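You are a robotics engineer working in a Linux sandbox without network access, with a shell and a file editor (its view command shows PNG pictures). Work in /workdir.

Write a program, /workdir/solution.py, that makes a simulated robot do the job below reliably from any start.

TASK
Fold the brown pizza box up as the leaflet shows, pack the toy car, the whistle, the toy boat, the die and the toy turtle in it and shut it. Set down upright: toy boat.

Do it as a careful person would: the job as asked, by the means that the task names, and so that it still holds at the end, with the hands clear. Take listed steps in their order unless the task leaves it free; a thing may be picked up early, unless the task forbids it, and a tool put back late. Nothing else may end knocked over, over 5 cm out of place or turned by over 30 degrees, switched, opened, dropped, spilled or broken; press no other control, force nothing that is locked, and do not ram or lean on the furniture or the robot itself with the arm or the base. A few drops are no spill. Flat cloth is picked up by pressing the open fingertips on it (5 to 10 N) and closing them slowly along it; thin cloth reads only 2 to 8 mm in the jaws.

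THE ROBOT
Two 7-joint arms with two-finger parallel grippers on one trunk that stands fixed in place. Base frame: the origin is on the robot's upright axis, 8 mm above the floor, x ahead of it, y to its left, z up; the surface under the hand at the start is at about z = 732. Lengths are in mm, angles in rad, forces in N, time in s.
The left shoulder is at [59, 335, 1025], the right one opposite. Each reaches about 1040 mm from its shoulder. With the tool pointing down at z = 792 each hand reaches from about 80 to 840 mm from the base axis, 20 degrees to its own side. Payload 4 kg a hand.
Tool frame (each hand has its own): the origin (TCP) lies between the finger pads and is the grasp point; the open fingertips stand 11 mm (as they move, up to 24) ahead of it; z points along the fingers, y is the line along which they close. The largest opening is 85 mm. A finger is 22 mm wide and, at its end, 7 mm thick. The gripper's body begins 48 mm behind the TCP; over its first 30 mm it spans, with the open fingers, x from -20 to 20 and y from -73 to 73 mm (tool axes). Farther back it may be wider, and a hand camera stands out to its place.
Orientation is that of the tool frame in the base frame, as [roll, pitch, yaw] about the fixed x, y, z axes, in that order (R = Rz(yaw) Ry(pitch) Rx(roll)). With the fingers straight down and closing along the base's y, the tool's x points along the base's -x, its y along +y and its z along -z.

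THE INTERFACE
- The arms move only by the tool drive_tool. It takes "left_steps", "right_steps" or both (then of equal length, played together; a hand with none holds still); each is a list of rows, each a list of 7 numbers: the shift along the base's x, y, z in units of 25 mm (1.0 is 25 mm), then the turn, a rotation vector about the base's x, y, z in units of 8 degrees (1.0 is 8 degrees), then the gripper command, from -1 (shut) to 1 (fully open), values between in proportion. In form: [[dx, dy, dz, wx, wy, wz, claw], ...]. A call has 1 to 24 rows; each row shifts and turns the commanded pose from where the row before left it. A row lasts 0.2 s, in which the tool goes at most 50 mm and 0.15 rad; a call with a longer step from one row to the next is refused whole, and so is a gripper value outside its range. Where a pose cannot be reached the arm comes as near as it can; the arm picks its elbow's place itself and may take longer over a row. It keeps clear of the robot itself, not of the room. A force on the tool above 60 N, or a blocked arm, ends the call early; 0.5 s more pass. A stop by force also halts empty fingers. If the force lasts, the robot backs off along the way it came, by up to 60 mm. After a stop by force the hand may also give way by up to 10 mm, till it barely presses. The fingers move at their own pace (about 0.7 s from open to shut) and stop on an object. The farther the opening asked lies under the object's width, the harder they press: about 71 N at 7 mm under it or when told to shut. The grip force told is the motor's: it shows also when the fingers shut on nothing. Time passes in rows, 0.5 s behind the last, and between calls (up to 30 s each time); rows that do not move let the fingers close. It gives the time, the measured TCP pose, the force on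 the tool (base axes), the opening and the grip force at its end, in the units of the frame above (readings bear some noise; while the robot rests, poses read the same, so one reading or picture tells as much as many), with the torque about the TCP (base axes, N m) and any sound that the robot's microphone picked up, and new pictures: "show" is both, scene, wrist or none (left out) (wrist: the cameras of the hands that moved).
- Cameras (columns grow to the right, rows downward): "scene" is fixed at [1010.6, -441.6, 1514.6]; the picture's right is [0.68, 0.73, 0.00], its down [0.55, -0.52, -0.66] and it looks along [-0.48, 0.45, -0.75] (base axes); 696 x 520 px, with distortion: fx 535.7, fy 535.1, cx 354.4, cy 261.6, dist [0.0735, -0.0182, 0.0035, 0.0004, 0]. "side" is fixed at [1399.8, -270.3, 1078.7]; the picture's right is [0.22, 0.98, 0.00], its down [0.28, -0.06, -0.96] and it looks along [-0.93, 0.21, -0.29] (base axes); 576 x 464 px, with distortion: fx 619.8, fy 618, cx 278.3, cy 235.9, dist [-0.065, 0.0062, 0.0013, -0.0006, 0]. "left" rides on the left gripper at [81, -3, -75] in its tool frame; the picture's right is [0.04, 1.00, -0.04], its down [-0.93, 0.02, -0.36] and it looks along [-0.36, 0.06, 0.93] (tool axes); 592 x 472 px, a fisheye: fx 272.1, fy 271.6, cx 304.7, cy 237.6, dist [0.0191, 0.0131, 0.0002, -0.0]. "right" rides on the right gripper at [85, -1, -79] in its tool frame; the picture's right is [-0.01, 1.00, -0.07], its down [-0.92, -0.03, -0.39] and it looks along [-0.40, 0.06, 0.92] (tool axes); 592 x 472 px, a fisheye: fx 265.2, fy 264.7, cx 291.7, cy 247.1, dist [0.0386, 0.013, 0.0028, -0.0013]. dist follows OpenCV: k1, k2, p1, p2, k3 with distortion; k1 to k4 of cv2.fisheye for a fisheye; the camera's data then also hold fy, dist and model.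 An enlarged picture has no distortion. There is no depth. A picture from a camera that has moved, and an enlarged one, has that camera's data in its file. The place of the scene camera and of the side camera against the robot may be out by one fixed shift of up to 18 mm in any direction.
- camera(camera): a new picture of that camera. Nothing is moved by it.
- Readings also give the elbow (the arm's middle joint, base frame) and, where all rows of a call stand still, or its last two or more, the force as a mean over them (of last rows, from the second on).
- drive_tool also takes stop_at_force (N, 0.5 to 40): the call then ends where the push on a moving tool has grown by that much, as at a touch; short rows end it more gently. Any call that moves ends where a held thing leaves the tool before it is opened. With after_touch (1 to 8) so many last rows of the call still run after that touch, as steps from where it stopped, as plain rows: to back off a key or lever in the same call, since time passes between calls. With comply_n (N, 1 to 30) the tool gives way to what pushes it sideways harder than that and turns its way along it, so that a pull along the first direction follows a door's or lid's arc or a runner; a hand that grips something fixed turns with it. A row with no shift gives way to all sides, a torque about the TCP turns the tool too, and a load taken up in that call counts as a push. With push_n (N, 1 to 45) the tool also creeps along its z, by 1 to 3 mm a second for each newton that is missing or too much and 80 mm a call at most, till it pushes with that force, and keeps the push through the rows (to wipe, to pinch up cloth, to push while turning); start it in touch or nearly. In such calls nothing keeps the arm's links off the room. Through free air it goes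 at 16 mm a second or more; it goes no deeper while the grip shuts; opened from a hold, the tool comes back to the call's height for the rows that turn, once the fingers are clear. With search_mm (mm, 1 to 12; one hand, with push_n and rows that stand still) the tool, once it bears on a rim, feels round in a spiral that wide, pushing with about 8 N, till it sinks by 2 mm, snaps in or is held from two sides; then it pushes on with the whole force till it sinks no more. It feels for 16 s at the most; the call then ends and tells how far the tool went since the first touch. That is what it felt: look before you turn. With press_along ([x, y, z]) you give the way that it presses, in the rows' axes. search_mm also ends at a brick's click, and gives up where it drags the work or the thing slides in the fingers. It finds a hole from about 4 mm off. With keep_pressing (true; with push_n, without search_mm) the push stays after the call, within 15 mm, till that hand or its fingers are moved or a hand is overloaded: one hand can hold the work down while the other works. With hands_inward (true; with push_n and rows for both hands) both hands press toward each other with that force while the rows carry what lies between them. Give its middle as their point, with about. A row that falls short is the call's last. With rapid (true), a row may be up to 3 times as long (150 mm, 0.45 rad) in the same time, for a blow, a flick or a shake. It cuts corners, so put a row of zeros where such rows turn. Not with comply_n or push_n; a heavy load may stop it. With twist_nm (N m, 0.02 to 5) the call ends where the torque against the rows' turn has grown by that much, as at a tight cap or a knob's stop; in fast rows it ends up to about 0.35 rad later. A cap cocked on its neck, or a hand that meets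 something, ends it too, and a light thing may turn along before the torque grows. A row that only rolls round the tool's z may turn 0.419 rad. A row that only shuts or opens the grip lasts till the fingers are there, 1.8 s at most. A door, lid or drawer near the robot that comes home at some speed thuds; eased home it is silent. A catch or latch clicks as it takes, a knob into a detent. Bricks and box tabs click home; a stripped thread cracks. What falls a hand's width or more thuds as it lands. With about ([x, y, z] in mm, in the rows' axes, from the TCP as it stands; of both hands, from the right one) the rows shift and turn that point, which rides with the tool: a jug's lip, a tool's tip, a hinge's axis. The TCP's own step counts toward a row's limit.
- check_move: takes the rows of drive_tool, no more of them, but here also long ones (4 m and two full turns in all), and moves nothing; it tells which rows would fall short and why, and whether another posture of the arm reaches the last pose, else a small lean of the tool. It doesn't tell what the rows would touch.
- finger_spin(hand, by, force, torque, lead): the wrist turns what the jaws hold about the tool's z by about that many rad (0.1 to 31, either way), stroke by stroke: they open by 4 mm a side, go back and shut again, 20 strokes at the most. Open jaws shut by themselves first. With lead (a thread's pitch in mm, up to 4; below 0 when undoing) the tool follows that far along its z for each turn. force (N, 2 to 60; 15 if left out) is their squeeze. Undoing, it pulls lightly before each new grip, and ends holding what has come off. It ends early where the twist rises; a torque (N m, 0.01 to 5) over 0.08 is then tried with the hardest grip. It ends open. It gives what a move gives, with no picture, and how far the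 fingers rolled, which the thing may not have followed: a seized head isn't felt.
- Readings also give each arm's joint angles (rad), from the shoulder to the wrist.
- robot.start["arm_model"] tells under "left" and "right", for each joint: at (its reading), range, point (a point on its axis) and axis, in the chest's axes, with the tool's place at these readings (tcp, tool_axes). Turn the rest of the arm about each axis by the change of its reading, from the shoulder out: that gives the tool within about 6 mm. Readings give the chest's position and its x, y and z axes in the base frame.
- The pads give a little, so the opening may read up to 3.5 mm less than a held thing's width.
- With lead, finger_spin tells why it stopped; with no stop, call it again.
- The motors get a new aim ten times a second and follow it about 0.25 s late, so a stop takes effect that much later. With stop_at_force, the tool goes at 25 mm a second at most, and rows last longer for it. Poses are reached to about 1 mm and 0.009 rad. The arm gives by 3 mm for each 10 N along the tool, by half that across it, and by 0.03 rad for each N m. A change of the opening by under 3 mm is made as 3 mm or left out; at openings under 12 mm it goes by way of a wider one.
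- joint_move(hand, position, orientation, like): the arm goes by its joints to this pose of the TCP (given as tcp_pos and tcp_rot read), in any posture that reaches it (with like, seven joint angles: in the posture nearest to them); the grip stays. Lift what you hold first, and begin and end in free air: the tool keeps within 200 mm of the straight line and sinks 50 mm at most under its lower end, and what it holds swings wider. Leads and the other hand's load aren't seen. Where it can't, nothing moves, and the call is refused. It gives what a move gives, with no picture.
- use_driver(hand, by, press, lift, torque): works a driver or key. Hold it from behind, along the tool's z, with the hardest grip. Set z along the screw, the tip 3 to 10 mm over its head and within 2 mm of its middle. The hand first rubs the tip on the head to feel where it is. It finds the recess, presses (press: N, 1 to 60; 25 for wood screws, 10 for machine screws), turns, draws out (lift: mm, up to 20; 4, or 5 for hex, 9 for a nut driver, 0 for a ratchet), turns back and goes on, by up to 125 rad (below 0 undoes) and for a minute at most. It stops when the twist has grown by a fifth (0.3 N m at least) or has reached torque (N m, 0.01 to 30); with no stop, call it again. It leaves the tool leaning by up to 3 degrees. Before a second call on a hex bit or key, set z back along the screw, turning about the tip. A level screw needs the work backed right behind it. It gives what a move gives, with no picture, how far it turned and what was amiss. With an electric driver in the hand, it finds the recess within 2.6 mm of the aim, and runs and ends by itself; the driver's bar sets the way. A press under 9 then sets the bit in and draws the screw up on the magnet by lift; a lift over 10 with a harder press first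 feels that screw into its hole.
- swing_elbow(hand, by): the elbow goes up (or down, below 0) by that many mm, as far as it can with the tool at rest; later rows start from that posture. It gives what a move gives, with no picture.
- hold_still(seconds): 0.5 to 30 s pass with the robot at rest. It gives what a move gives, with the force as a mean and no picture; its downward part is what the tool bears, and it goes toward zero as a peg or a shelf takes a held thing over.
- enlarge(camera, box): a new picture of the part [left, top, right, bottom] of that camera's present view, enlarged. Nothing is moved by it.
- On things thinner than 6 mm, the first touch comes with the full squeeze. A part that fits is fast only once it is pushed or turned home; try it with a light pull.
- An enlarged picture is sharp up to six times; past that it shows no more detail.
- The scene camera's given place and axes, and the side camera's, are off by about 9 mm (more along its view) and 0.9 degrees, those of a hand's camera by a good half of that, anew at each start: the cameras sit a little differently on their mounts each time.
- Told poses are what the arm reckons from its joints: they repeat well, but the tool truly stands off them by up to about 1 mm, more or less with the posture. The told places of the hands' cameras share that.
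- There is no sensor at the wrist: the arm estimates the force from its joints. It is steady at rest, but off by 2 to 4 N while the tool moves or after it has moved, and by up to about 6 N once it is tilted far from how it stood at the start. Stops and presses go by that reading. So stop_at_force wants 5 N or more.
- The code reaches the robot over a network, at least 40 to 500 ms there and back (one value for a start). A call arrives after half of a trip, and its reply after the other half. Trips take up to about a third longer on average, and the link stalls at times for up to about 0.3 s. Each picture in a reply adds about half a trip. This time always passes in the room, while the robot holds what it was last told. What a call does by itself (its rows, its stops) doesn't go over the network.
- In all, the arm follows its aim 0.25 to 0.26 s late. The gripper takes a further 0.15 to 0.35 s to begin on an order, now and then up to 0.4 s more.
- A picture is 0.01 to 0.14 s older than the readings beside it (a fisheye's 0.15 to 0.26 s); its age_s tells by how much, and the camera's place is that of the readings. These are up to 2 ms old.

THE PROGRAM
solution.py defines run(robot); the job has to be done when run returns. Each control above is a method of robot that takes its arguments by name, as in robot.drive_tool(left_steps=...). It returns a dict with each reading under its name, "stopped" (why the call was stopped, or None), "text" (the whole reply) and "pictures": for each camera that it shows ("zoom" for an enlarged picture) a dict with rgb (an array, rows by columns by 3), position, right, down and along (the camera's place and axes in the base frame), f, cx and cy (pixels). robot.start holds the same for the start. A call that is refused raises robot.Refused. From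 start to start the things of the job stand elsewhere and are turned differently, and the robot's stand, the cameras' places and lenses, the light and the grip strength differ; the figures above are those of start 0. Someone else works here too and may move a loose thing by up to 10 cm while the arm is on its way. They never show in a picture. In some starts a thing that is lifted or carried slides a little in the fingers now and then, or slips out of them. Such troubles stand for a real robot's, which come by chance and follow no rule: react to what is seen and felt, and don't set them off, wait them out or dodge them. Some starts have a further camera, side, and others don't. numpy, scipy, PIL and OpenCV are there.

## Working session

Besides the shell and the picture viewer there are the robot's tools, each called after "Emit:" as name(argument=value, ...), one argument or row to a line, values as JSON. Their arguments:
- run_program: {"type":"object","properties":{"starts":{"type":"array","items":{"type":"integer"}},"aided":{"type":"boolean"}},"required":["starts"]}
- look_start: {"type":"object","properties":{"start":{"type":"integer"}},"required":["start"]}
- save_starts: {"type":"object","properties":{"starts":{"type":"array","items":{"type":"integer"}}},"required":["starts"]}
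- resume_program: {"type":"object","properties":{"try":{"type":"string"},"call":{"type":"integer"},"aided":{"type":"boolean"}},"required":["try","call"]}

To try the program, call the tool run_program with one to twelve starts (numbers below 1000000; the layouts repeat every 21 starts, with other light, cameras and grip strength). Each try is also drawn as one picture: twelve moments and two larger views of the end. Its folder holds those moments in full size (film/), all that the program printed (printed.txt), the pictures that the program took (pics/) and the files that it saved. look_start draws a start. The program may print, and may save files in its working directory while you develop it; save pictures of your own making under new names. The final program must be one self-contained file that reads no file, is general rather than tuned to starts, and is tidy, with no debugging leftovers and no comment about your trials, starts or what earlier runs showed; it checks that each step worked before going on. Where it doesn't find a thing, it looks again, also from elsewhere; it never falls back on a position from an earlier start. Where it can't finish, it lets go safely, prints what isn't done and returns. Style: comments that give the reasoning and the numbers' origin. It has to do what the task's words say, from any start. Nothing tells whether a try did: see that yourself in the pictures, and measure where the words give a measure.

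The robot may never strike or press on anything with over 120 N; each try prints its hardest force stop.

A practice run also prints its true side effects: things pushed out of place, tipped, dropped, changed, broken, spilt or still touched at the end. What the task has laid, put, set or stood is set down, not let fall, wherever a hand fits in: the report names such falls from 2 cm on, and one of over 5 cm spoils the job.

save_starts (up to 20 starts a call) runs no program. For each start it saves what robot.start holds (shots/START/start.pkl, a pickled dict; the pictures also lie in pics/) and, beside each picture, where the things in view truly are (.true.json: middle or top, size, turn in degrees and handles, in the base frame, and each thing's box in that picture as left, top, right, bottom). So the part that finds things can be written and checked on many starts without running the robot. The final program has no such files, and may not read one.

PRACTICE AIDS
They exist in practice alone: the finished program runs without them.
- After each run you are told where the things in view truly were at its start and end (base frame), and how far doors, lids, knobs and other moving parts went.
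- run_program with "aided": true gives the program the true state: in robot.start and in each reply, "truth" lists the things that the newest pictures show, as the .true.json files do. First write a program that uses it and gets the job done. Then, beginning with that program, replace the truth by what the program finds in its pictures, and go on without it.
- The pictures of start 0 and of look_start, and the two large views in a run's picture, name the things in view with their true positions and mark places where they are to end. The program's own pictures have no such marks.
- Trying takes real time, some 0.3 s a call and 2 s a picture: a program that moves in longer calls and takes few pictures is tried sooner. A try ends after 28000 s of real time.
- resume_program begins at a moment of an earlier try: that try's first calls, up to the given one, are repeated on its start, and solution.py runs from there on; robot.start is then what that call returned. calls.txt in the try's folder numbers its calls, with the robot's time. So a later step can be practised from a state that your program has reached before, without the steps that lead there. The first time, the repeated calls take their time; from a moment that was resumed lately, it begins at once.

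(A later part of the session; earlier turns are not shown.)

View /workdir/v/end105_0.png

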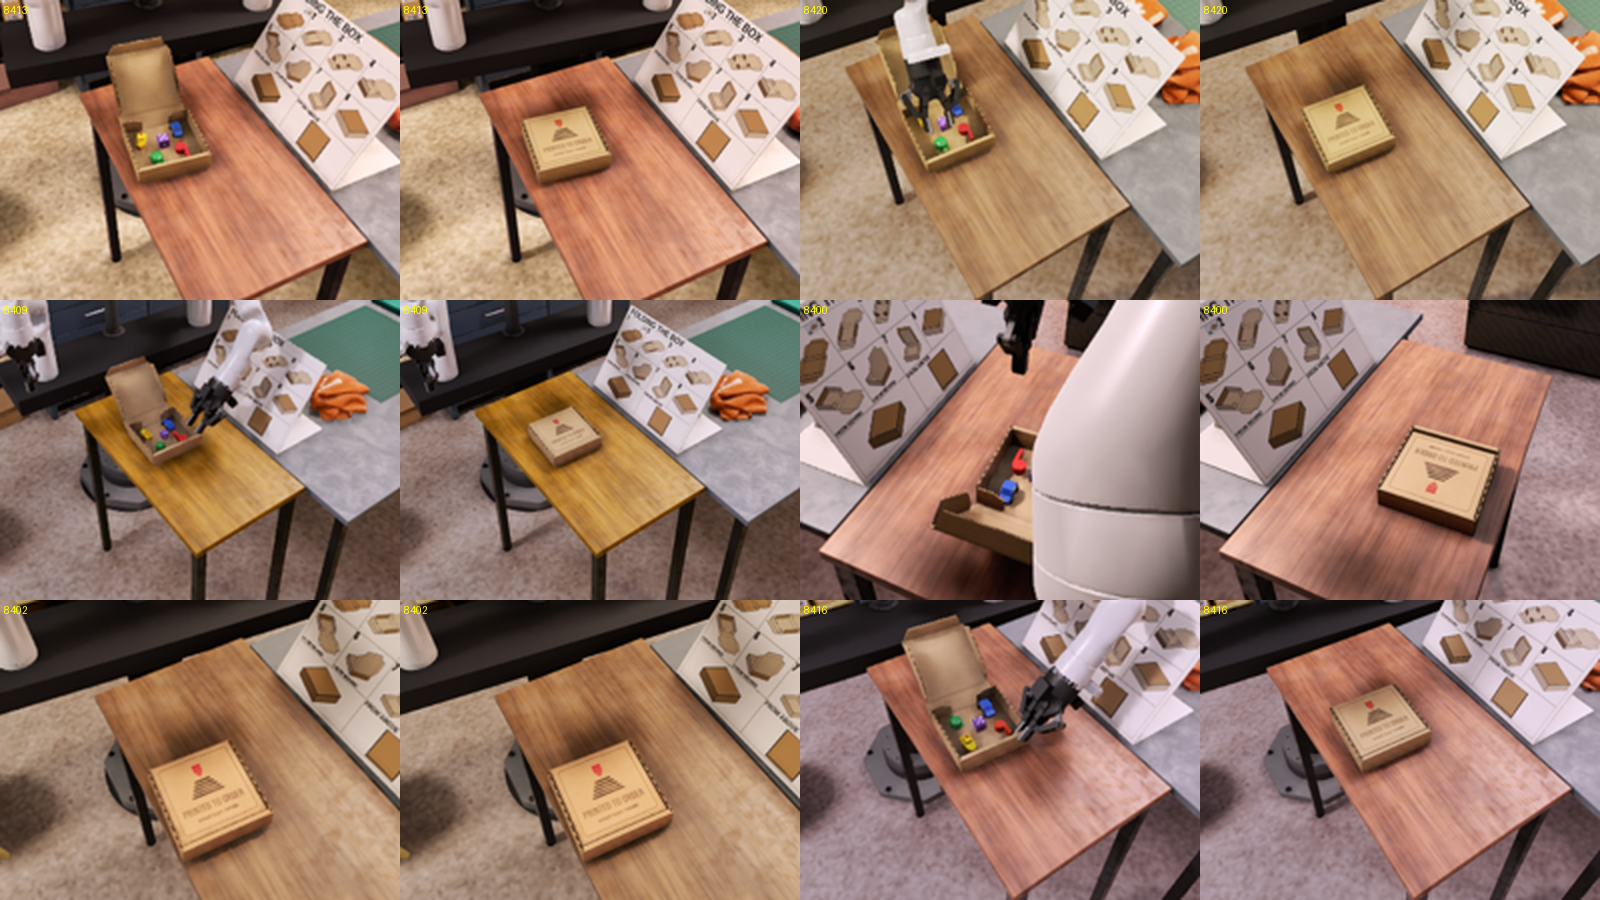

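View /workdir/v/end105_1.png

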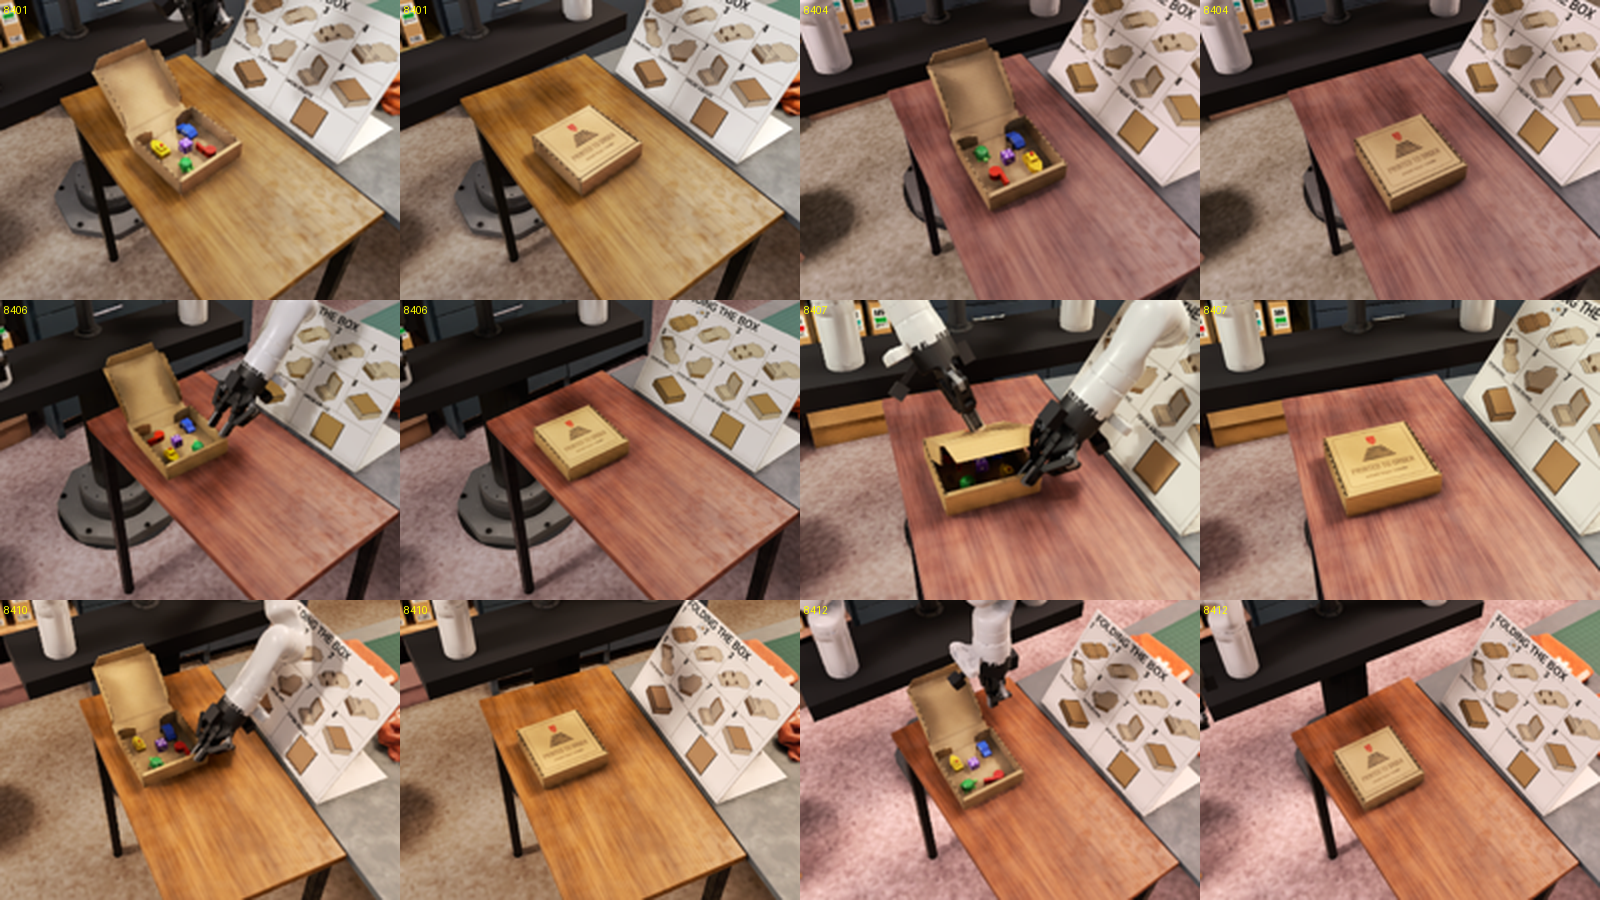

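Emit:
run_program(
  starts=[8403,8405,8408,8411,8414,8415,8417,8418,8419,8434],
)

```text
start 8403: the program ran to its end; ended at 1139 s after 568 calls; force stops 0; side effects: none; picture: runs/106_start8403/film.png
truly, at the start (base frame, mm): brown pizza box middle [528.0, -80.0, 750.0], turned -105.0 degrees; toy car middle [490.0, 95.0, 760.0], turned -154.0 degrees; brown pizza box inside top [530.0, -80.0, 752.0], turned -105.0 degrees; whistle middle [646.0, 83.0, 758.0], turned 57.0 degrees; toy boat middle [911.0, -16.0, 764.0], turned 14.0 degrees; die middle [598.0, 99.0, 760.0], turned 92.0 degrees; toy turtle middle [738.0, 46.0, 758.0], turned 178.0 degrees; brown pizza box right side middle [502.0, -179.0, 750.0], turned to 0.0 degrees (shut 90.0, open 0.0); brown pizza box right back ear middle [601.0, -204.0, 750.0], turned to 0.0 degrees (shut 90.0, open 0.0); brown pizza box back wall middle [627.0, -106.0, 750.0], turned to -0.0 degrees (shut 90.0, open 0.0); brown pizza box right front ear middle [402.0, -152.0, 750.0], turned to -0.0 degrees (shut 90.0, open 0.0); brown pizza box front wall middle [429.0, -54.0, 750.0], turned to -0.0 degrees (shut 90.0, open 0.0); brown pizza box wall top middle [406.0, -48.0, 750.0], turned to 0.0 degrees (shut 90.0, open 0.0); brown pizza box left side middle [554.0, 19.0, 750.0], turned to 0.0 degrees (shut 90.0, open 0.0); brown pizza box inner wall middle [383.0, -42.0, 750.0], turned to 0.0 degrees (shut 90.0, open 0.0); brown pizza box right lid wing middle [700.0, -221.0, 750.0], turned to 0.0 degrees (shut 90.0, open 0.0)
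truly, at the end (base frame, mm): brown pizza box middle [591.0, -95.0, 750.0], turned 90.0 degrees; toy car middle [547.0, -55.0, 763.0], turned -180.0 degrees; brown pizza box inside top [590.0, -95.0, 752.0], turned 90.0 degrees; whistle middle [620.0, -52.0, 761.0], turned -3.0 degrees; toy boat middle [546.0, -133.0, 767.0], turned -90.0 degrees; die middle [587.0, -90.0, 763.0], turned 90.0 degrees; toy turtle middle [624.0, -133.0, 761.0], turned -179.0 degrees; brown pizza box left back ear middle [513.0, -153.0, 771.0], turned to 89.3 degrees (shut 90.0, open 0.0); brown pizza box left side middle [591.0, -176.0, 771.0], turned to 90.0 degrees (shut 90.0, open 0.0); brown pizza box left lid wing middle [586.0, -171.0, 773.0], turned to 91.5 degrees (shut 90.0, open 0.0); box leaflet middle [691.0, 227.0, 881.0], turned -6.0 degrees; folded orange t-shirt middle [563.0, 477.0, 780.0], turned 86.0 degrees; brown pizza box back wall middle [509.0, -94.0, 771.0], turned to 87.1 degrees (shut 90.0, open 0.0); folded orange t-shirt middle [553.0, 474.0, 759.0], turned 83.0 degrees; brown pizza box lid middle [584.0, -95.0, 789.0], turned to 94.9 degrees (shut 90.0, open 0.0); brown pizza box left front ear middle [669.0, -151.0, 771.0], turned to 89.5 degrees (shut 90.0, open 0.0)
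truly, parts that move: brown pizza box right side turns from 90 (shut) to 0 (open) degrees: 0 at the start, 0 to 145 on the way, 89.7 at the end; brown pizza box right back ear turns from 90 (shut) to 0 (open) degrees: 0 at the start, -25.2 to 157.3 on the way, 89.3 at the end; brown pizza box back wall turns from 90 (shut) to 0 (open) degrees: -0 at the start, -1.4 to 90.6 on the way, 87.1 at the end; brown pizza box right front ear turns from 90 (shut) to 0 (open) degrees: -0 at the start, -25.2 to 150.5 on the way, 89.5 at the end; brown pizza box front wall turns from 90 (shut) to 0 (open) degrees: -0 at the start, -0 to 90.7 on the way, 89.3 at the end; brown pizza box wall top turns from 90 (shut) to 0 (open) degrees: 0 at the start, 0 to 98.3 on the way, 85.9 at the end; brown pizza box left side turns from 90 (shut) to 0 (open) degrees: 0 at the start, 0 to 140.6 on the way, 90 at the end; brown pizza box inner wall turns from 90 (shut) to 0 (open) degrees: 0 at the start, 0 to 108.9 on the way, 93.1 at the end

start 8405: the program ran to its end; ended at 1235 s after 570 calls; force stops 0; side effects: none; picture: runs/106_start8405/film.png
truly, at the start (base frame, mm): brown pizza box middle [468.0, -203.0, 732.0], turned -84.0 degrees; toy car middle [454.0, -9.0, 741.0], turned 2.0 degrees; brown pizza box inside top [469.0, -203.0, 734.0], turned -84.0 degrees; whistle middle [342.0, -9.0, 740.0], turned -40.0 degrees; toy boat middle [597.0, -15.0, 745.0], turned 54.0 degrees; die middle [840.0, -137.0, 743.0], turned 82.0 degrees; toy turtle middle [740.0, -20.0, 740.0], turned 75.0 degrees; brown pizza box right side middle [478.0, -304.0, 732.0], turned to 0.0 degrees (shut 90.0, open 0.0); brown pizza box right back ear middle [579.0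, -294.0, 732.0], turned to 0.0 degrees (shut 90.0, open 0.0); box leaflet middle [628.0, 134.0, 864.0], turned -1.0 degrees; brown pizza box right front ear middle [375.0, -315.0, 732.0], turned to -0.0 degrees (shut 90.0, open 0.0); brown pizza box back wall middle [569.0, -192.0, 732.0], turned to -0.0 degrees (shut 90.0, open 0.0); brown pizza box right lid wing middle [678.0, -274.0, 732.0], turned to 0.0 degrees (shut 90.0, open 0.0); brown pizza box front wall middle [366.0, -214.0, 732.0], turned to -0.0 degrees (shut 90.0, open 0.0); brown pizza box wall top middle [342.0, -216.0, 732.0], turned to 0.0 degrees (shut 90.0, open 0.0); brown pizza box lid middle [666.0, -182.0, 732.0], turned to 0.0 degrees (shut 90.0, open 0.0)
truly, at the end (base frame, mm): brown pizza box middle [574.0, -214.0, 732.0], turned 90.0 degrees; toy car middle [529.0, -175.0, 744.0], turned 0.0 degrees; brown pizza box inside top [572.0, -214.0, 734.0], turned 90.0 degrees; whistle middle [601.0, -172.0, 743.0], turned -3.0 degrees; toy boat middle [531.0, -255.0, 748.0], turned 0.0 degrees; die middle [558.0, -218.0, 746.0], turned 0.0 degrees; toy turtle middle [611.0, -254.0, 743.0], turned -1.0 degrees; box leaflet middle [628.0, 134.0, 864.0], turned -1.0 degrees; brown pizza box left back ear middle [495.0, -272.0, 753.0], turned to 89.3 degrees (shut 90.0, open 0.0); brown pizza box left lid wing middle [569.0, -291.0, 756.0], turned to 91.5 degrees (shut 90.0, open 0.0); brown pizza box left side middle [574.0, -296.0, 753.0], turned to 89.7 degrees (shut 90.0, open 0.0); folded orange t-shirt middle [494.0, 376.0, 762.0], turned 90.0 degrees; folded orange t-shirt middle [483.0, 372.0, 741.0], turned 87.0 degrees; brown pizza box back wall middle [491.0, -214.0, 753.0],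 turned to 87.0 degrees (shut 90.0, open 0.0); brown pizza box lid middle [566.0, -214.0, 772.0], turned to 94.1 degrees (shut 90.0, open 0.0); brown pizza box left front ear middle [652.0, -270.0, 753.0], turned to 89.5 degrees (shut 90.0, open 0.0)
truly, parts that move: brown pizza box right side turns from 90 (shut) to 0 (open) degrees: 0 at the start, 0 to 146.4 on the way, 89.7 at the end; brown pizza box right back ear turns from 90 (shut) to 0 (open) degrees: 0 at the start, -27.9 to 156.3 on the way, 89.3 at the end; brown pizza box right front ear turns from 90 (shut) to 0 (open) degrees: -0 at the start, -27.9 to 151.4 on the way, 89.5 at the end; brown pizza box back wall turns from 90 (shut) to 0 (open) degrees: -0 at the start, -1.5 to 90.4 on the way, 87 at the end; brown pizza box right lid wing turns from 90 (shut) to 0 (open) degrees: 0 at the start, 0 to 156.6 on the way, 91.9 at the end; brown pizza box front wall turns from 90 (shut) to 0 (open) degrees: -0 at the start, -2.3 to 90.8 on the way, 89.3 at the end; brown pizza box wall top turns from 90 (shut) to 0 (open) degrees: 0 at the start, -0.4 to 98.4 on the way, 85.8 at the end; brown pizza box lid turns from 90 (shut) to 0 (open) degrees: 0 at the start, -2.2 to 94.1 on the way, 94.1 at the end

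start 8408: the program ran to its end; ended at 987 s after 523 calls; force stops 0; side effects: none; picture: runs/106_start8408/film.png
truly, at the start (base frame, mm): brown pizza box middle [544.0, -66.0, 742.0], turned 106.0 degrees; toy car middle [341.0, 80.0, 752.0], turned -85.0 degrees; brown pizza box inside top [543.0, -67.0, 744.0], turned 106.0 degrees; whistle middle [834.0, -15.0, 750.0], turned 14.0 degrees; toy boat middle [738.0, 101.0, 754.0], turned -169.0 degrees; die middle [765.0, -60.0, 752.0], turned 90.0 degrees; toy turtle middle [505.0, 74.0, 751.0], turned -162.0 degrees; brown pizza box left back ear middle [476.0, -193.0, 742.0], turned to 0.0 degrees (shut 90.0, open 0.0); brown pizza box left side middle [573.0, -164.0, 742.0], turned to 0.0 degrees (shut 90.0, open 0.0); brown pizza box back wall middle [446.0, -95.0, 742.0], turned to -0.0 degrees (shut 90.0, open 0.0); brown pizza box left lid wing middle [377.0, -212.0, 742.0], turned to 0.0 degrees (shut 90.0, open 0.0); brown pizza box left front ear middle [673.0, -135.0, 742.0], turned to -0.0 degrees (shut 90.0, open 0.0); brown pizza box lid middle [353.0, -123.0, 742.0], turned to -0.0 degrees (shut 90.0, open 0.0); brown pizza box front wall middle [643.0, -37.0, 742.0], turned to -0.0 degrees (shut 90.0, open 0.0); brown pizza box right back ear middle [418.0, 3.0, 742.0], turned to 0.0 degrees (shut 90.0, open 0.0); brown pizza box right side middle [516.0, 32.0, 742.0], turned to 0.0 degrees (shut 90.0, open 0.0)
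truly, at the end (base frame, mm): brown pizza box middle [595.0, -90.0, 742.0], turned 90.0 degrees; toy car middle [626.0, -51.0, 755.0], turned 0.0 degrees; brown pizza box inside top [594.0, -90.0, 744.0], turned 90.0 degrees; whistle middle [623.0, -123.0, 753.0], turned -1.0 degrees; toy boat middle [554.0, -47.0, 757.0], turned -180.0 degrees; die middle [587.0, -86.0, 755.0], turned -180.0 degrees; toy turtle middle [548.0, -127.0, 754.0], turned -177.0 degrees; box leaflet middle [646.0, 258.0, 873.0], turned 5.0 degrees; brown pizza box left back ear middle [517.0, -149.0, 763.0], turned to 89.5 degrees (shut 90.0, open 0.0); folded orange t-shirt middle [459.0, 472.0, 772.0], turned 96.0 degrees; brown pizza box left lid wing middle [591.0, -167.0, 765.0], turned to 91.4 degrees (shut 90.0, open 0.0); brown pizza box left side middle [596.0, -172.0, 763.0], turned to 89.4 degrees (shut 90.0, open 0.0); folded orange t-shirt middle [450.0, 467.0, 751.0], turned 94.0 degrees; brown pizza box back wall middle [513.0, -91.0, 763.0], turned to 87.1 degrees (shut 90.0, open 0.0); brown pizza box lid middle [588.0, -90.0, 781.0], turned to 94.7 degrees (shut 90.0, open 0.0); brown pizza box left front ear middle [674.0, -146.0, 763.0], turned to 89.5 degrees (shut 90.0, open 0.0)
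truly, parts that move: brown pizza box left back ear turns from 90 (shut) to 0 (open) degrees: 0 at the start, -26.2 to 158.2 on the way, 89.5 at the end; brown pizza box left side turns from 90 (shut) to 0 (open) degrees: 0 at the start, 0 to 145.3 on the way, 89.4 at the end; brown pizza box back wall turns from 90 (shut) to 0 (open) degrees: -0 at the start, -1.9 to 90.5 on the way, 87.1 at the end; brown pizza box left lid wing turns from 90 (shut) to 0 (open) degrees: 0 at the start, 0 to 157.3 on the way, 91.4 at the end; brown pizza box left front ear turns from 90 (shut) to 0 (open) degrees: -0 at the start, -26.2 to 149.7 on the way, 89.5 at the end; brown pizza box lid turns from 90 (shut) to 0 (open) degrees: -0 at the start, -0.2 to 94.7 on the way, 94.7 at the end; brown pizza box front wall turns from 90 (shut) to 0 (open) degrees: -0 at the start, -0 to 90.6 on the way, 89.4 at the end; brown pizza box right back ear turns from 90 (shut) to 0 (open) degrees: 0 at the start, -15.6 to 157.2 on the way, 89.4 at the end

start 8411: the program ran to its end; ended at 1039 s after 533 calls; force stops 0; side effects: none; picture: runs/106_start8411/film.png
truly, at the start (base frame, mm): brown pizza box middle [601.0, -168.0, 740.0], turned 94.0 degrees; toy car middle [314.0, -14.0, 749.0], turned 123.0 degrees; brown pizza box inside top [600.0, -168.0, 741.0], turned 94.0 degrees; whistle middle [515.0, 1.0, 747.0], turned 0.0 degrees; toy boat middle [792.0, -68.0, 752.0], turned -107.0 degrees; die middle [827.0, -126.0, 750.0], turned -22.0 degrees; toy turtle middle [367.0, 9.0, 747.0], turned 174.0 degrees; brown pizza box left back ear middle [507.0, -276.0, 740.0], turned to 0.0 degrees (shut 90.0, open 0.0); brown pizza box back wall middle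 [499.0, -175.0, 740.0], turned to -0.0 degrees (shut 90.0, open 0.0); brown pizza box left lid wing middle [406.0, -273.0, 740.0], turned to 0.0 degrees (shut 90.0, open 0.0); box leaflet middle [622.0, 125.0, 871.0], turned -7.0 degrees; brown pizza box lid middle [403.0, -181.0, 740.0], turned to 0.0 degrees (shut 90.0, open 0.0); brown pizza box left side middle [608.0, -270.0, 740.0], turned to 0.0 degrees (shut 90.0, open 0.0); brown pizza box right back ear middle [494.0, -73.0, 740.0], turned to 0.0 degrees (shut 90.0, open 0.0); brown pizza box right lid wing middle [394.0, -89.0, 740.0], turned to 0.0 degrees (shut 90.0, open 0.0); brown pizza box lid flap middle [310.0, -187.0, 740.0], turned to 0.0 degrees (shut 90.0, open 0.0)
truly, at the end (base frame, mm): brown pizza box middle [571.0, -203.0, 740.0], turned 89.0 degrees; toy car middle [524.0, -243.0, 752.0], turned -180.0 degrees; brown pizza box inside top [570.0, -203.0, 741.0], turned 89.0 degrees; whistle middle [529.0, -159.0, 750.0], turned -1.0 degrees; toy boat middle [601.0, -171.0, 755.0], turned 180.0 degrees; die middle [557.0, -207.0, 753.0], turned -90.0 degrees; toy turtle middle [602.0, -243.0, 750.0], turned -179.0 degrees; box leaflet middle [622.0, 125.0, 871.0], turned -7.0 degrees; brown pizza box left back ear middle [492.0, -260.0, 760.0], turned to 89.4 degrees (shut 90.0, open 0.0); brown pizza box left side middle [570.0, -284.0, 760.0], turned to 89.2 degrees (shut 90.0, open 0.0); brown pizza box left lid wing middle [567.0, -278.0, 763.0], turned to 95.2 degrees (shut 90.0, open 0.0); folded orange t-shirt middle [512.0, 380.0, 769.0], turned 84.0 degrees; folded orange t-shirt middle [502.0, 377.0, 748.0], turned 82.0 degrees; brown pizza box back wall middle [489.0, -202.0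, 760.0], turned to 88.9 degrees (shut 90.0, open 0.0); brown pizza box lid middle [565.0, -203.0, 778.0], turned to 92.8 degrees (shut 90.0, open 0.0); brown pizza box left front ear middle [649.0, -259.0, 760.0], turned to 89.5 degrees (shut 90.0, open 0.0)
truly, parts that move: brown pizza box left back ear turns from 90 (shut) to 0 (open) degrees: 0 at the start, -25.2 to 159.6 on the way, 89.4 at the end; brown pizza box back wall turns from 90 (shut) to 0 (open) degrees: -0 at the start, -1.6 to 90.6 on the way, 88.9 at the end; brown pizza box left lid wing turns from 90 (shut) to 0 (open) degrees: 0 at the start, 0 to 161.9 on the way, 95.2 at the end; brown pizza box lid turns from 90 (shut) to 0 (open) degrees: 0 at the start, -2.3 to 92.8 on the way, 92.8 at the end; brown pizza box left side turns from 90 (shut) to 0 (open) degrees: 0 at the start, 0 to 145 on the way, 89.2 at the end; brown pizza box right back ear turns from 90 (shut) to 0 (open) degrees: 0 at the start, -18.7 to 158.1 on the way, 90.5 at the end; brown pizza box right lid wing turns from 90 (shut) to 0 (open) degrees: 0 at the start, 0 to 162 on the way, 95.4 at the end; brown pizza box lid flap turns from 90 (shut) to 0 (open) degrees: 0 at the start, -1.4 to 124.4 on the way, 87.2 at the end

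start 8414: the program ran to its end; ended at 1147 s after 596 calls; force stops 0; side effects: none; picture: runs/106_start8414/film.png
truly, at the start (base frame, mm): brown pizza box middle [635.0, -112.0, 732.0], turned -135.0 degrees; toy car middle [436.0, 84.0, 741.0], turned -156.0 degrees; brown pizza box inside top [637.0, -113.0, 733.0], turned -135.0 degrees; whistle middle [434.0, -15.0, 740.0], turned 35.0 degrees; toy boat middle [642.0, 99.0, 745.0], turned -47.0 degrees; die middle [712.0, 69.0, 742.0], turned 39.0 degrees; toy turtle middle [547.0, 86.0, 741.0], turned -79.0 degrees; box leaflet middle [685.0, 232.0, 863.0], turned -6.0 degrees; brown pizza box right side middle [563.0, -184.0, 732.0], turned to 0.0 degrees (shut 90.0, open 0.0); brown pizza box right front ear middle [490.0, -110.0, 732.0], turned to -0.0 degrees (shut 90.0, open 0.0); brown pizza box right back ear middle [635.0, -256.0, 732.0], turned to 0.0 degrees (shut 90.0, open 0.0); brown pizza box inner wall middle [530.0, -5.0, 732.0], turned to 0.0 degrees (shut 90.0, open 0.0); brown pizza box left front ear middle [635.0, 34.0, 732.0], turned to -0.0 degrees (shut 90.0, open 0.0); brown pizza box wall top middle [546.0, -22.0, 732.0], turned to -0.0 degrees (shut 90.0, open 0.0); brown pizza box front wall middle [563.0, -39.0, 732.0], turned to -0.0 degrees (shut 90.0, open 0.0); brown pizza box back wall middle [707.0, -184.0, 732.0], turned to -0.0 degrees (shut 90.0, open 0.0)
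truly, at the end (base frame, mm): brown pizza box middle [588.0, -121.0, 732.0], turned 89.0 degrees; toy car middle [538.0, -81.0, 744.0], turned 177.0 degrees; brown pizza box inside top [586.0, -121.0, 733.0], turned 89.0 degrees; whistle middle [620.0, -89.0, 743.0], turned 164.0 degrees; toy boat middle [542.0, -163.0, 748.0], turned -1.0 degrees; die middle [571.0, -120.0, 745.0], turned 0.0 degrees; toy turtle middle [617.0, -165.0, 744.0], turned -90.0 degrees; brown pizza box left back ear middle [509.0, -179.0, 752.0], turned to 89.3 degrees (shut 90.0, open 0.0); brown pizza box left side middle [587.0, -203.0, 752.0], turned to 89.9 degrees (shut 90.0, open 0.0); brown pizza box left lid wing middle [582.0, -197.0, 754.0], turned to 93.5 degrees (shut 90.0, open 0.0); box leaflet middle [685.0, 232.0, 863.0], turned -6.0 degrees; brown pizza box back wall middle [505.0, -120.0, 752.0], turned to 87.1 degrees (shut 90.0, open 0.0); folded orange t-shirt middle [553.0, 480.0, 761.0], turned 86.0 degrees; brown pizza box lid middle [581.0, -121.0, 769.0], turned to 95.4 degrees (shut 90.0, open 0.0); brown pizza box left front ear middle [666.0, -178.0, 752.0], turned to 89.5 degrees (shut 90.0, open 0.0); folded orange t-shirt middle [542.0, 477.0, 740.0], turned 83.0 degrees
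truly, parts that move: brown pizza box right side turns from 90 (shut) to 0 (open) degrees: 0 at the start, 0 to 138.6 on the way, 89.6 at the end; brown pizza box right front ear turns from 90 (shut) to 0 (open) degrees: -0 at the start, -9 to 148.7 on the way, 89.5 at the end; brown pizza box right back ear turns from 90 (shut) to 0 (open) degrees: 0 at the start, -9 to 158.1 on the way, 89.3 at the end; brown pizza box inner wall turns from 90 (shut) to 0 (open) degrees: 0 at the start, 0 to 109.2 on the way, 95.7 at the end; brown pizza box left front ear turns from 90 (shut) to 0 (open) degrees: -0 at the start, -10.7 to 150 on the way, 89.5 at the end; brown pizza box wall top turns from 90 (shut) to 0 (open) degrees: -0 at the start, -0 to 98.4 on the way, 83.2 at the end; brown pizza box front wall turns from 90 (shut) to 0 (open) degrees: -0 at the start, -0 to 90.8 on the way, 89.3 at the end; brown pizza box back wall turns from 90 (shut) to 0 (open) degrees: -0 at the start, -1.5 to 90.6 on the way, 87.1 at the end

start 8415: the program ran to its end; ended at 998 s after 514 calls; force stops 0; side effects: none; picture: runs/106_start8415/film.png
truly, at the start (base frame, mm): brown pizza box middle [493.0, -131.0, 734.0], turned -94.0 degrees; toy car middle [826.0, 65.0, 744.0], turned 2.0 degrees; brown pizza box inside top [495.0, -132.0, 735.0], turned -94.0 degrees; whistle middle [664.0, 77.0, 741.0], turned -170.0 degrees; toy boat middle [327.0, 68.0, 747.0], turned 131.0 degrees; die middle [749.0, -5.0, 744.0], turned 121.0 degrees; toy turtle middle [869.0, -64.0, 743.0], turned 143.0 degrees; box leaflet middle [678.0, 214.0, 865.0], turned -4.0 degrees; brown pizza box right back ear middle [587.0, -240.0, 734.0], turned to 0.0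 degrees (shut 90.0, open 0.0); brown pizza box right side middle [486.0, -233.0, 734.0], turned to 0.0 degrees (shut 90.0, open 0.0); brown pizza box right lid wing middle [688.0, -238.0, 734.0], turned to 0.0 degrees (shut 90.0, open 0.0); brown pizza box back wall middle [595.0, -139.0, 734.0], turned to -0.0 degrees (shut 90.0, open 0.0); brown pizza box left side middle [500.0, -30.0, 734.0], turned to 0.0 degrees (shut 90.0, open 0.0); brown pizza box left back ear middle [602.0, -37.0, 734.0], turned to 0.0 degrees (shut 90.0, open 0.0); brown pizza box right front ear middle [382.0, -226.0, 734.0], turned to -0.0 degrees (shut 90.0, open 0.0); brown pizza box left front ear middle [397.0, -22.0, 734.0], turned to -0.0 degrees (shut 90.0, open 0.0)
truly, at the end (base frame, mm): brown pizza box middle [583.0, -145.0, 734.0], turned 90.0 degrees; toy car middle [619.0, -115.0, 747.0], turned -2.0 degrees; brown pizza box inside top [581.0, -145.0, 735.0], turned 90.0 degrees; whistle middle [542.0, -100.0, 744.0], turned 157.0 degrees; toy boat middle [542.0, -185.0, 750.0], turned 178.0 degrees; die middle [570.0, -149.0, 747.0], turned 179.0 degrees; toy turtle middle [615.0, -187.0, 746.0], turned 88.0 degrees; brown pizza box left back ear middle [504.0, -202.0, 754.0], turned to 89.3 degrees (shut 90.0, open 0.0); brown pizza box left side middle [583.0, -226.0, 754.0], turned to 89.7 degrees (shut 90.0, open 0.0); brown pizza box left lid wing middle [578.0, -220.0, 757.0], turned to 94.3 degrees (shut 90.0, open 0.0); box leaflet middle [678.0, 214.0, 865.0], turned -4.0 degrees; folded orange t-shirt middle [493.0, 458.0, 763.0], turned 89.0 degrees; folded orange t-shirt middle [482.0, 454.0, 742.0], turned 87.0 degrees; brown pizza box back wall middle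 [500.0, -144.0, 754.0], turned to 87.1 degrees (shut 90.0, open 0.0); brown pizza box lid middle [576.0, -145.0, 772.0], turned to 94.7 degrees (shut 90.0, open 0.0); brown pizza box left front ear middle [661.0, -201.0, 754.0], turned to 89.5 degrees (shut 90.0, open 0.0)
truly, parts that move: brown pizza box right back ear turns from 90 (shut) to 0 (open) degrees: 0 at the start, -24.1 to 158.3 on the way, 89.3 at the end; brown pizza box right side turns from 90 (shut) to 0 (open) degrees: 0 at the start, 0 to 144.6 on the way, 89.7 at the end; brown pizza box right lid wing turns from 90 (shut) to 0 (open) degrees: 0 at the start, -0.1 to 159.4 on the way, 90.6 at the end; brown pizza box back wall turns from 90 (shut) to 0 (open) degrees: -0 at the start, -1.4 to 90.4 on the way, 87.1 at the end; brown pizza box left side turns from 90 (shut) to 0 (open) degrees: 0 at the start, 0 to 142.8 on the way, 89.7 at the end; brown pizza box left back ear turns from 90 (shut) to 0 (open) degrees: 0 at the start, -19.3 to 154.5 on the way, 89.3 at the end; brown pizza box right front ear turns from 90 (shut) to 0 (open) degrees: -0 at the start, -24.2 to 154.1 on the way, 89.5 at the end; brown pizza box left front ear turns from 90 (shut) to 0 (open) degrees: -0 at the start, -19.3 to 150.7 on the way, 89.5 at the end

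start 8417: the program ran to its end; ended at 889 s after 542 calls; force stops 0; side effects: none; picture: runs/106_start8417/film.png
truly, at the start (base frame, mm): brown pizza box middle [543.0, -174.0, 733.0], turned -97.0 degrees; toy car middle [883.0, 11.0, 742.0], turned -35.0 degrees; brown pizza box inside top [545.0, -174.0, 734.0], turned -97.0 degrees; whistle middle [445.0, 34.0, 740.0], turned 130.0 degrees; toy boat middle [801.0, 19.0, 746.0], turned -142.0 degrees; die middle [924.0, -46.0, 743.0], turned -117.0 degrees; toy turtle middle [330.0, 36.0, 742.0], turned 79.0 degrees; brown pizza box right front ear middle [427.0, -262.0, 733.0], turned to -0.0 degrees (shut 90.0, open 0.0); brown pizza box right side middle [530.0, -275.0, 733.0], turned to 0.0 degrees (shut 90.0, open 0.0); brown pizza box front wall middle [442.0, -161.0, 733.0], turned to -0.0 degrees (shut 90.0, open 0.0); brown pizza box wall top middle [418.0, -158.0, 733.0], turned to 0.0 degrees (shut 90.0, open 0.0); brown pizza box inner wall middle [395.0, -155.0, 733.0], turned to 0.0 degrees (shut 90.0, open 0.0); brown pizza box right back ear middle [631.0, -288.0, 733.0], turned to 0.0 degrees (shut 90.0, open 0.0); brown pizza box left front ear middle [453.0, -60.0, 733.0], turned to -0.0 degrees (shut 90.0, open 0.0); brown pizza box back wall middle [644.0, -187.0, 733.0], turned to -0.0 degrees (shut 90.0, open 0.0); box leaflet middle [723.0, 194.0, 864.0], turned 1.0 degrees
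truly, at the end (base frame, mm): brown pizza box middle [575.0, -181.0, 733.0], turned 91.0 degrees; toy car middle [530.0, -222.0, 745.0], turned -89.0 degrees; brown pizza box inside top [574.0, -181.0, 734.0], turned 91.0 degrees; whistle middle [533.0, -138.0, 743.0], turned 180.0 degrees; toy boat middle [608.0, -138.0, 749.0], turned -178.0 degrees; die middle [570.0, -168.0, 746.0], turned 0.0 degrees; toy turtle middle [609.0, -216.0, 745.0], turned 4.0 degrees; brown pizza box left back ear middle [498.0, -240.0, 753.0], turned to 89.3 degrees (shut 90.0, open 0.0); brown pizza box left side middle [576.0, -263.0, 753.0], turned to 90.2 degrees (shut 90.0, open 0.0); brown pizza box left lid wing middle [571.0, -257.0, 756.0], turned to 95.1 degrees (shut 90.0, open 0.0); folded orange t-shirt middle [480.0, 425.0, 762.0], turned 93.0 degrees; box leaflet middle [723.0, 194.0, 864.0], turned 1.0 degrees; brown pizza box back wall middle [493.0, -182.0, 753.0], turned to 87.1 degrees (shut 90.0, open 0.0); folded orange t-shirt middle [470.0, 421.0, 741.0], turned 91.0 degrees; brown pizza box lid middle [568.0, -181.0, 771.0], turned to 94.8 degrees (shut 90.0, open 0.0); brown pizza box left front ear middle [654.0, -236.0, 753.0], turned to 89.5 degrees (shut 90.0, open 0.0)
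truly, parts that move: brown pizza box right front ear turns from 90 (shut) to 0 (open) degrees: -0 at the start, -14.7 to 151.7 on the way, 89.5 at the end; brown pizza box right side turns from 90 (shut) to 0 (open) degrees: 0 at the start, 0 to 141.3 on the way, 89.7 at the end; brown pizza box front wall turns from 90 (shut) to 0 (open) degrees: -0 at the start, -0 to 90.8 on the way, 89.3 at the end; brown pizza box wall top turns from 90 (shut) to 0 (open) degrees: 0 at the start, 0 to 98.4 on the way, 86 at the end; brown pizza box inner wall turns from 90 (shut) to 0 (open) degrees: 0 at the start, 0 to 106.9 on the way, 93 at the end; brown pizza box right back ear turns from 90 (shut) to 0 (open) degrees: 0 at the start, -14.7 to 156 on the way, 89.3 at the end; brown pizza box left front ear turns from 90 (shut) to 0 (open) degrees: -0 at the start, -13.7 to 149.5 on the way, 89.5 at the end; brown pizza box back wall turns from 90 (shut) to 0 (open) degrees: -0 at the start, -1.4 to 90.5 on the way, 87.1 at the end

start 8418: the program ran to its end; ended at 921 s after 556 calls; force stops 0; side effects: none; picture: runs/106_start8418/film.png
truly, at the start (base frame, mm): brown pizza box middle [523.0, 6.0, 734.0], turned -94.0 degrees; toy car middle [821.0, 164.0, 743.0], turned -3.0 degrees; brown pizza box inside top [525.0, 6.0, 735.0], turned -94.0 degrees; whistle middle [348.0, 135.0, 741.0], turned 8.0 degrees; toy boat middle [302.0, -48.0, 746.0], turned 120.0 degrees; die middle [601.0, 184.0, 743.0], turned 164.0 degrees; toy turtle middle [459.0, 157.0, 742.0], turned -30.0 degrees; box leaflet middle [532.0, 315.0, 865.0], turned 5.0 degrees; brown pizza box right front ear middle [414.0, -89.0, 734.0], turned to -0.0 degrees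 (shut 90.0, open 0.0); brown pizza box right side middle [517.0, -96.0, 734.0], turned to 0.0 degrees (shut 90.0, open 0.0); brown pizza box front wall middle [421.0, 12.0, 734.0], turned to -0.0 degrees (shut 90.0, open 0.0); brown pizza box wall top middle [398.0, 14.0, 734.0], turned to 0.0 degrees (shut 90.0, open 0.0); brown pizza box inner wall middle [374.0, 15.0, 734.0], turned to 0.0 degrees (shut 90.0, open 0.0); brown pizza box right back ear middle [619.0, -102.0, 734.0], turned to 0.0 degrees (shut 90.0, open 0.0); brown pizza box back wall middle [626.0, 0.0, 734.0], turned to -0.0 degrees (shut 90.0, open 0.0); brown pizza box left front ear middle [426.0, 114.0, 734.0], turned to -0.0 degrees (shut 90.0, open 0.0)
truly, at the end (base frame, mm): brown pizza box middle [575.0, -8.0, 734.0], turned 91.0 degrees; toy car middle [530.0, 32.0, 746.0], turned 1.0 degrees; brown pizza box inside top [573.0, -8.0, 735.0], turned 91.0 degrees; whistle middle [605.0, 35.0, 744.0], turned 1.0 degrees; toy boat middle [533.0, -51.0, 749.0], turned 2.0 degrees; die middle [569.0, -6.0, 746.0], turned -180.0 degrees; toy turtle middle [608.0, -46.0, 745.0], turned 3.0 degrees; box leaflet middle [532.0, 315.0, 865.0], turned 5.0 degrees; folded orange t-shirt middle [370.0, 540.0, 763.0], turned 97.0 degrees; brown pizza box left back ear middle [497.0, -68.0, 754.0], turned to 89.3 degrees (shut 90.0, open 0.0); brown pizza box left side middle [576.0, -90.0, 754.0], turned to 89.7 degrees (shut 90.0, open 0.0); brown pizza box left lid wing middle [571.0, -85.0, 757.0], turned to 92.0 degrees (shut 90.0, open 0.0); folded orange t-shirt middle [361.0, 535.0, 742.0], turned 94.0 degrees; brown pizza box back wall middle [492.0, -9.0, 754.0], turned to 87.1 degrees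 (shut 90.0, open 0.0); brown pizza box lid middle [568.0, -9.0, 772.0], turned to 94.8 degrees (shut 90.0, open 0.0); brown pizza box left front ear middle [654.0, -63.0, 754.0], turned to 89.5 degrees (shut 90.0, open 0.0)
truly, parts that move: brown pizza box right front ear turns from 90 (shut) to 0 (open) degrees: -0 at the start, -27.9 to 153.8 on the way, 89.5 at the end; brown pizza box right side turns from 90 (shut) to 0 (open) degrees: 0 at the start, 0 to 146.3 on the way, 89.6 at the end; brown pizza box front wall turns from 90 (shut) to 0 (open) degrees: -0 at the start, -0 to 90.7 on the way, 89.3 at the end; brown pizza box wall top turns from 90 (shut) to 0 (open) degrees: 0 at the start, 0 to 98.3 on the way, 87.8 at the end; brown pizza box inner wall turns from 90 (shut) to 0 (open) degrees: 0 at the start, 0 to 110.1 on the way, 91.2 at the end; brown pizza box right back ear turns from 90 (shut) to 0 (open) degrees: 0 at the start, -27.9 to 157.5 on the way, 89.5 at the end; brown pizza box back wall turns from 90 (shut) to 0 (open) degrees: -0 at the start, -1.4 to 89.4 on the way, 87.1 at the end; brown pizza box left front ear turns from 90 (shut) to 0 (open) degrees: -0 at the start, -27 to 149.7 on the way, 89.5 at the end

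start 8419: the program ran to its end; ended at 967 s after 582 calls; force stops 0; side effects: none; picture: runs/106_start8419/film.png
truly, at the start (base frame, mm): brown pizza box middle [574.0, -157.0, 737.0], turned -107.0 degrees; toy car middle [316.0, -126.0, 747.0], turned -36.0 degrees; brown pizza box inside top [576.0, -157.0, 738.0], turned -107.0 degrees; whistle middle [500.0, 39.0, 744.0], turned -100.0 degrees; toy boat middle [820.0, 5.0, 750.0], turned 75.0 degrees; die middle [717.0, 36.0, 747.0], turned -127.0 degrees; toy turtle middle [625.0, 6.0, 745.0], turned 122.0 degrees; box leaflet middle [579.0, 181.0, 868.0], turned -4.0 degrees; brown pizza box right back ear middle [641.0, -284.0, 737.0], turned to 0.0 degrees (shut 90.0, open 0.0); brown pizza box right side middle [544.0, -255.0, 737.0], turned to 0.0 degrees (shut 90.0, open 0.0); brown pizza box right lid wing middle [740.0, -305.0, 737.0], turned to 0.0 degrees (shut 90.0, open 0.0); brown pizza box right front ear middle [445.0, -224.0, 737.0], turned to -0.0 degrees (shut 90.0, open 0.0); brown pizza box left front ear middle [504.0, -29.0, 737.0], turned to -0.0 degrees (shut 90.0, open 0.0); brown pizza box back wall middle [672.0, -187.0, 737.0], turned to -0.0 degrees (shut 90.0, open 0.0); folded orange t-shirt middle [463.0, 424.0, 766.0], turned 89.0 degrees; brown pizza box lid middle [764.0, -215.0, 737.0], turned to 0.0 degrees (shut 90.0, open 0.0)
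truly, at the end (base frame, mm): brown pizza box middle [582.0, -174.0, 737.0], turned 90.0 degrees; toy car middle [539.0, -137.0, 750.0], turned -180.0 degrees; brown pizza box inside top [580.0, -174.0, 738.0], turned 90.0 degrees; whistle middle [542.0, -216.0, 747.0], turned 180.0 degrees; toy boat middle [617.0, -205.0, 753.0], turned -177.0 degrees; die middle [568.0, -171.0, 750.0], turned 91.0 degrees; toy turtle middle [611.0, -136.0, 748.0], turned 179.0 degrees; box leaflet middle [579.0, 181.0, 868.0], turned -4.0 degrees; brown pizza box left back ear middle [503.0, -233.0, 757.0], turned to 89.3 degrees (shut 90.0, open 0.0); brown pizza box left lid wing middle [577.0, -252.0, 760.0], turned to 87.4 degrees (shut 90.0, open 0.0); brown pizza box left side middle [582.0, -256.0, 757.0], turned to 89.9 degrees (shut 90.0, open 0.0); folded orange t-shirt middle [463.0, 424.0, 766.0], turned 89.0 degrees; folded orange t-shirt middle [452.0, 420.0, 745.0], turned 87.0 degrees; brown pizza box back wall middle [499.0, -175.0, 757.0], turned to 87.0 degrees (shut 90.0, open 0.0); brown pizza box lid middle [575.0, -174.0, 776.0], turned to 94.4 degrees (shut 90.0, open 0.0); brown pizza box left front ear middle [660.0, -230.0, 757.0], turned to 89.5 degrees (shut 90.0, open 0.0)
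truly, parts that move: brown pizza box right back ear turns from 90 (shut) to 0 (open) degrees: 0 at the start, -20.2 to 157.7 on the way, 89.3 at the end; brown pizza box right side turns from 90 (shut) to 0 (open) degrees: 0 at the start, 0 to 143.1 on the way, 89.7 at the end; brown pizza box right lid wing turns from 90 (shut) to 0 (open) degrees: 0 at the start, 0 to 157.8 on the way, 92.7 at the end; brown pizza box right front ear turns from 90 (shut) to 0 (open) degrees: -0 at the start, -20.2 to 153.4 on the way, 89.5 at the end; brown pizza box left front ear turns from 90 (shut) to 0 (open) degrees: -0 at the start, -6.3 to 151.4 on the way, 89.5 at the end; brown pizza box back wall turns from 90 (shut) to 0 (open) degrees: -0 at the start, -1.4 to 90.6 on the way, 87 at the end; brown pizza box lid turns from 90 (shut) to 0 (open) degrees: 0 at the start, -4 to 94.5 on the way, 94.4 at the end; brown pizza box front wall turns from 90 (shut) to 0 (open) degrees: -0 at the start, -0 to 90.8 on the way, 89.3 at the end

start 8434: the program ran to its end; ended at 970 s after 561 calls; force stops 0; side effects: none; picture: runs/106_start8434/film.png
truly, at the start (base frame, mm): brown pizza box middle [568.0, -135.0, 740.0], turned -62.0 degrees; toy car middle [459.0, 4.0, 750.0], turned -21.0 degrees; brown pizza box inside top [569.0, -134.0, 742.0], turned -62.0 degrees; whistle middle [337.0, -33.0, 748.0], turned -134.0 degrees; toy boat middle [854.0, 75.0, 753.0], turned 43.0 degrees; die middle [668.0, 110.0, 752.0], turned -169.0 degrees; toy turtle middle [886.0, 31.0, 748.0], turned -19.0 degrees; box leaflet middle [592.0, 229.0, 871.0], turned 7.0 degrees; brown pizza box right front ear middle [524.0, -274.0, 740.0], turned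 to -0.0 degrees (shut 90.0, open 0.0); brown pizza box inner wall middle [436.0, -205.0, 740.0], turned to 0.0 degrees (shut 90.0, open 0.0); brown pizza box wall top middle [456.0, -194.0, 740.0], turned to 0.0 degrees (shut 90.0, open 0.0); brown pizza box front wall middle [478.0, -183.0, 740.0], turned to -0.0 degrees (shut 90.0, open 0.0); brown pizza box right side middle [616.0, -225.0, 740.0], turned to 0.0 degrees (shut 90.0, open 0.0); brown pizza box left front ear middle [428.0, -94.0, 740.0], turned to -0.0 degrees (shut 90.0, open 0.0); brown pizza box left side middle [519.0, -45.0, 740.0], turned to 0.0 degrees (shut 90.0, open 0.0); brown pizza box right back ear middle [705.0, -176.0, 740.0], turned to 0.0 degrees (shut 90.0, open 0.0)
truly, at the end (base frame, mm): brown pizza box middle [583.0, -142.0, 740.0], turned 90.0 degrees; toy car middle [617.0, -101.0, 753.0], turned 0.0 degrees; brown pizza box inside top [581.0, -142.0, 742.0], turned 90.0 degrees; whistle middle [616.0, -172.0, 751.0], turned 0.0 degrees; toy boat middle [552.0, -191.0, 756.0], turned -20.0 degrees; die middle [576.0, -144.0, 755.0], turned -91.0 degrees; toy turtle middle [535.0, -102.0, 751.0], turned -179.0 degrees; box leaflet middle [592.0, 229.0, 871.0], turned 7.0 degrees; brown pizza box left back ear middle [505.0, -200.0, 761.0], turned to 89.3 degrees (shut 90.0, open 0.0); brown pizza box left lid wing middle [578.0, -219.0, 763.0], turned to 89.8 degrees (shut 90.0, open 0.0); brown pizza box left side middle [583.0, -223.0, 761.0], turned to 89.8 degrees (shut 90.0, open 0.0); folded orange t-shirt middle [425.0, 450.0, 770.0], turned 98.0 degrees; folded orange t-shirt middle [416.0, 444.0, 749.0], turned 95.0 degrees; brown pizza box back wall middle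 [500.0, -142.0, 761.0], turned to 87.1 degrees (shut 90.0, open 0.0); brown pizza box lid middle [576.0, -142.0, 779.0], turned to 94.9 degrees (shut 90.0, open 0.0); brown pizza box left front ear middle [662.0, -197.0, 761.0], turned to 89.5 degrees (shut 90.0, open 0.0)
truly, parts that move: brown pizza box right front ear turns from 90 (shut) to 0 (open) degrees: -0 at the start, -25.9 to 148.5 on the way, 89.5 at the end; brown pizza box inner wall turns from 90 (shut) to 0 (open) degrees: 0 at the start, 0 to 107.6 on the way, 91.8 at the end; brown pizza box wall top turns from 90 (shut) to 0 (open) degrees: 0 at the start, 0 to 98.2 on the way, 87.2 at the end; brown pizza box front wall turns from 90 (shut) to 0 (open) degrees: -0 at the start, -0 to 90.8 on the way, 89.3 at the end; brown pizza box right side turns from 90 (shut) to 0 (open) degrees: 0 at the start, 0 to 145.2 on the way, 89.6 at the end; brown pizza box left front ear turns from 90 (shut) to 0 (open) degrees: -0 at the start, -12.8 to 153.5 on the way, 89.5 at the end; brown pizza box left side turns from 90 (shut) to 0 (open) degrees: 0 at the start, 0 to 140.4 on the way, 89.8 at the end; brown pizza box right back ear turns from 90 (shut) to 0 (open) degrees: 0 at the start, -25.9 to 155.3 on the way, 89.3 at the end
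```

```bash
cd /workdir; cat runs/106_*/printed.txt; ls runs/106_start8403/film | tr '\n' ' '; ls runs/106_start8403/pics | wc -l; python3 - <<'E'
from PIL import Image, ImageDraw
import glob
order=[8403,8405,8408,8411,8414,8415,8417,8418,8419,8434]
W,H=400,300
out=Image.new('RGB',(4*W,5*H))
for i,s in enumerate(order):
    im=Image.open(f'runs/106_start{s}/film.png').convert('RGB')
    for k,x0 in enumerate((666,986)):
        c=im.crop((x0+35,445,x0+235,595)).resize((W,H),Image.LANCZOS)
        ImageDraw.Draw(c).text((4,4),str(s),fill='yellow')
        out.paste(c,(((i%2)*2+k)*W,(i//2)*H))
out.save('v/end106.png')
E
```

```text
00_0s.png 01_32s.png 02_77s.png 03_121s.png 04_176s.png 05_246s.png 06_384s.png 07_555s.png 08_726s.png 09_854s.png 10_1001s.png 11_1139s.png 438
```

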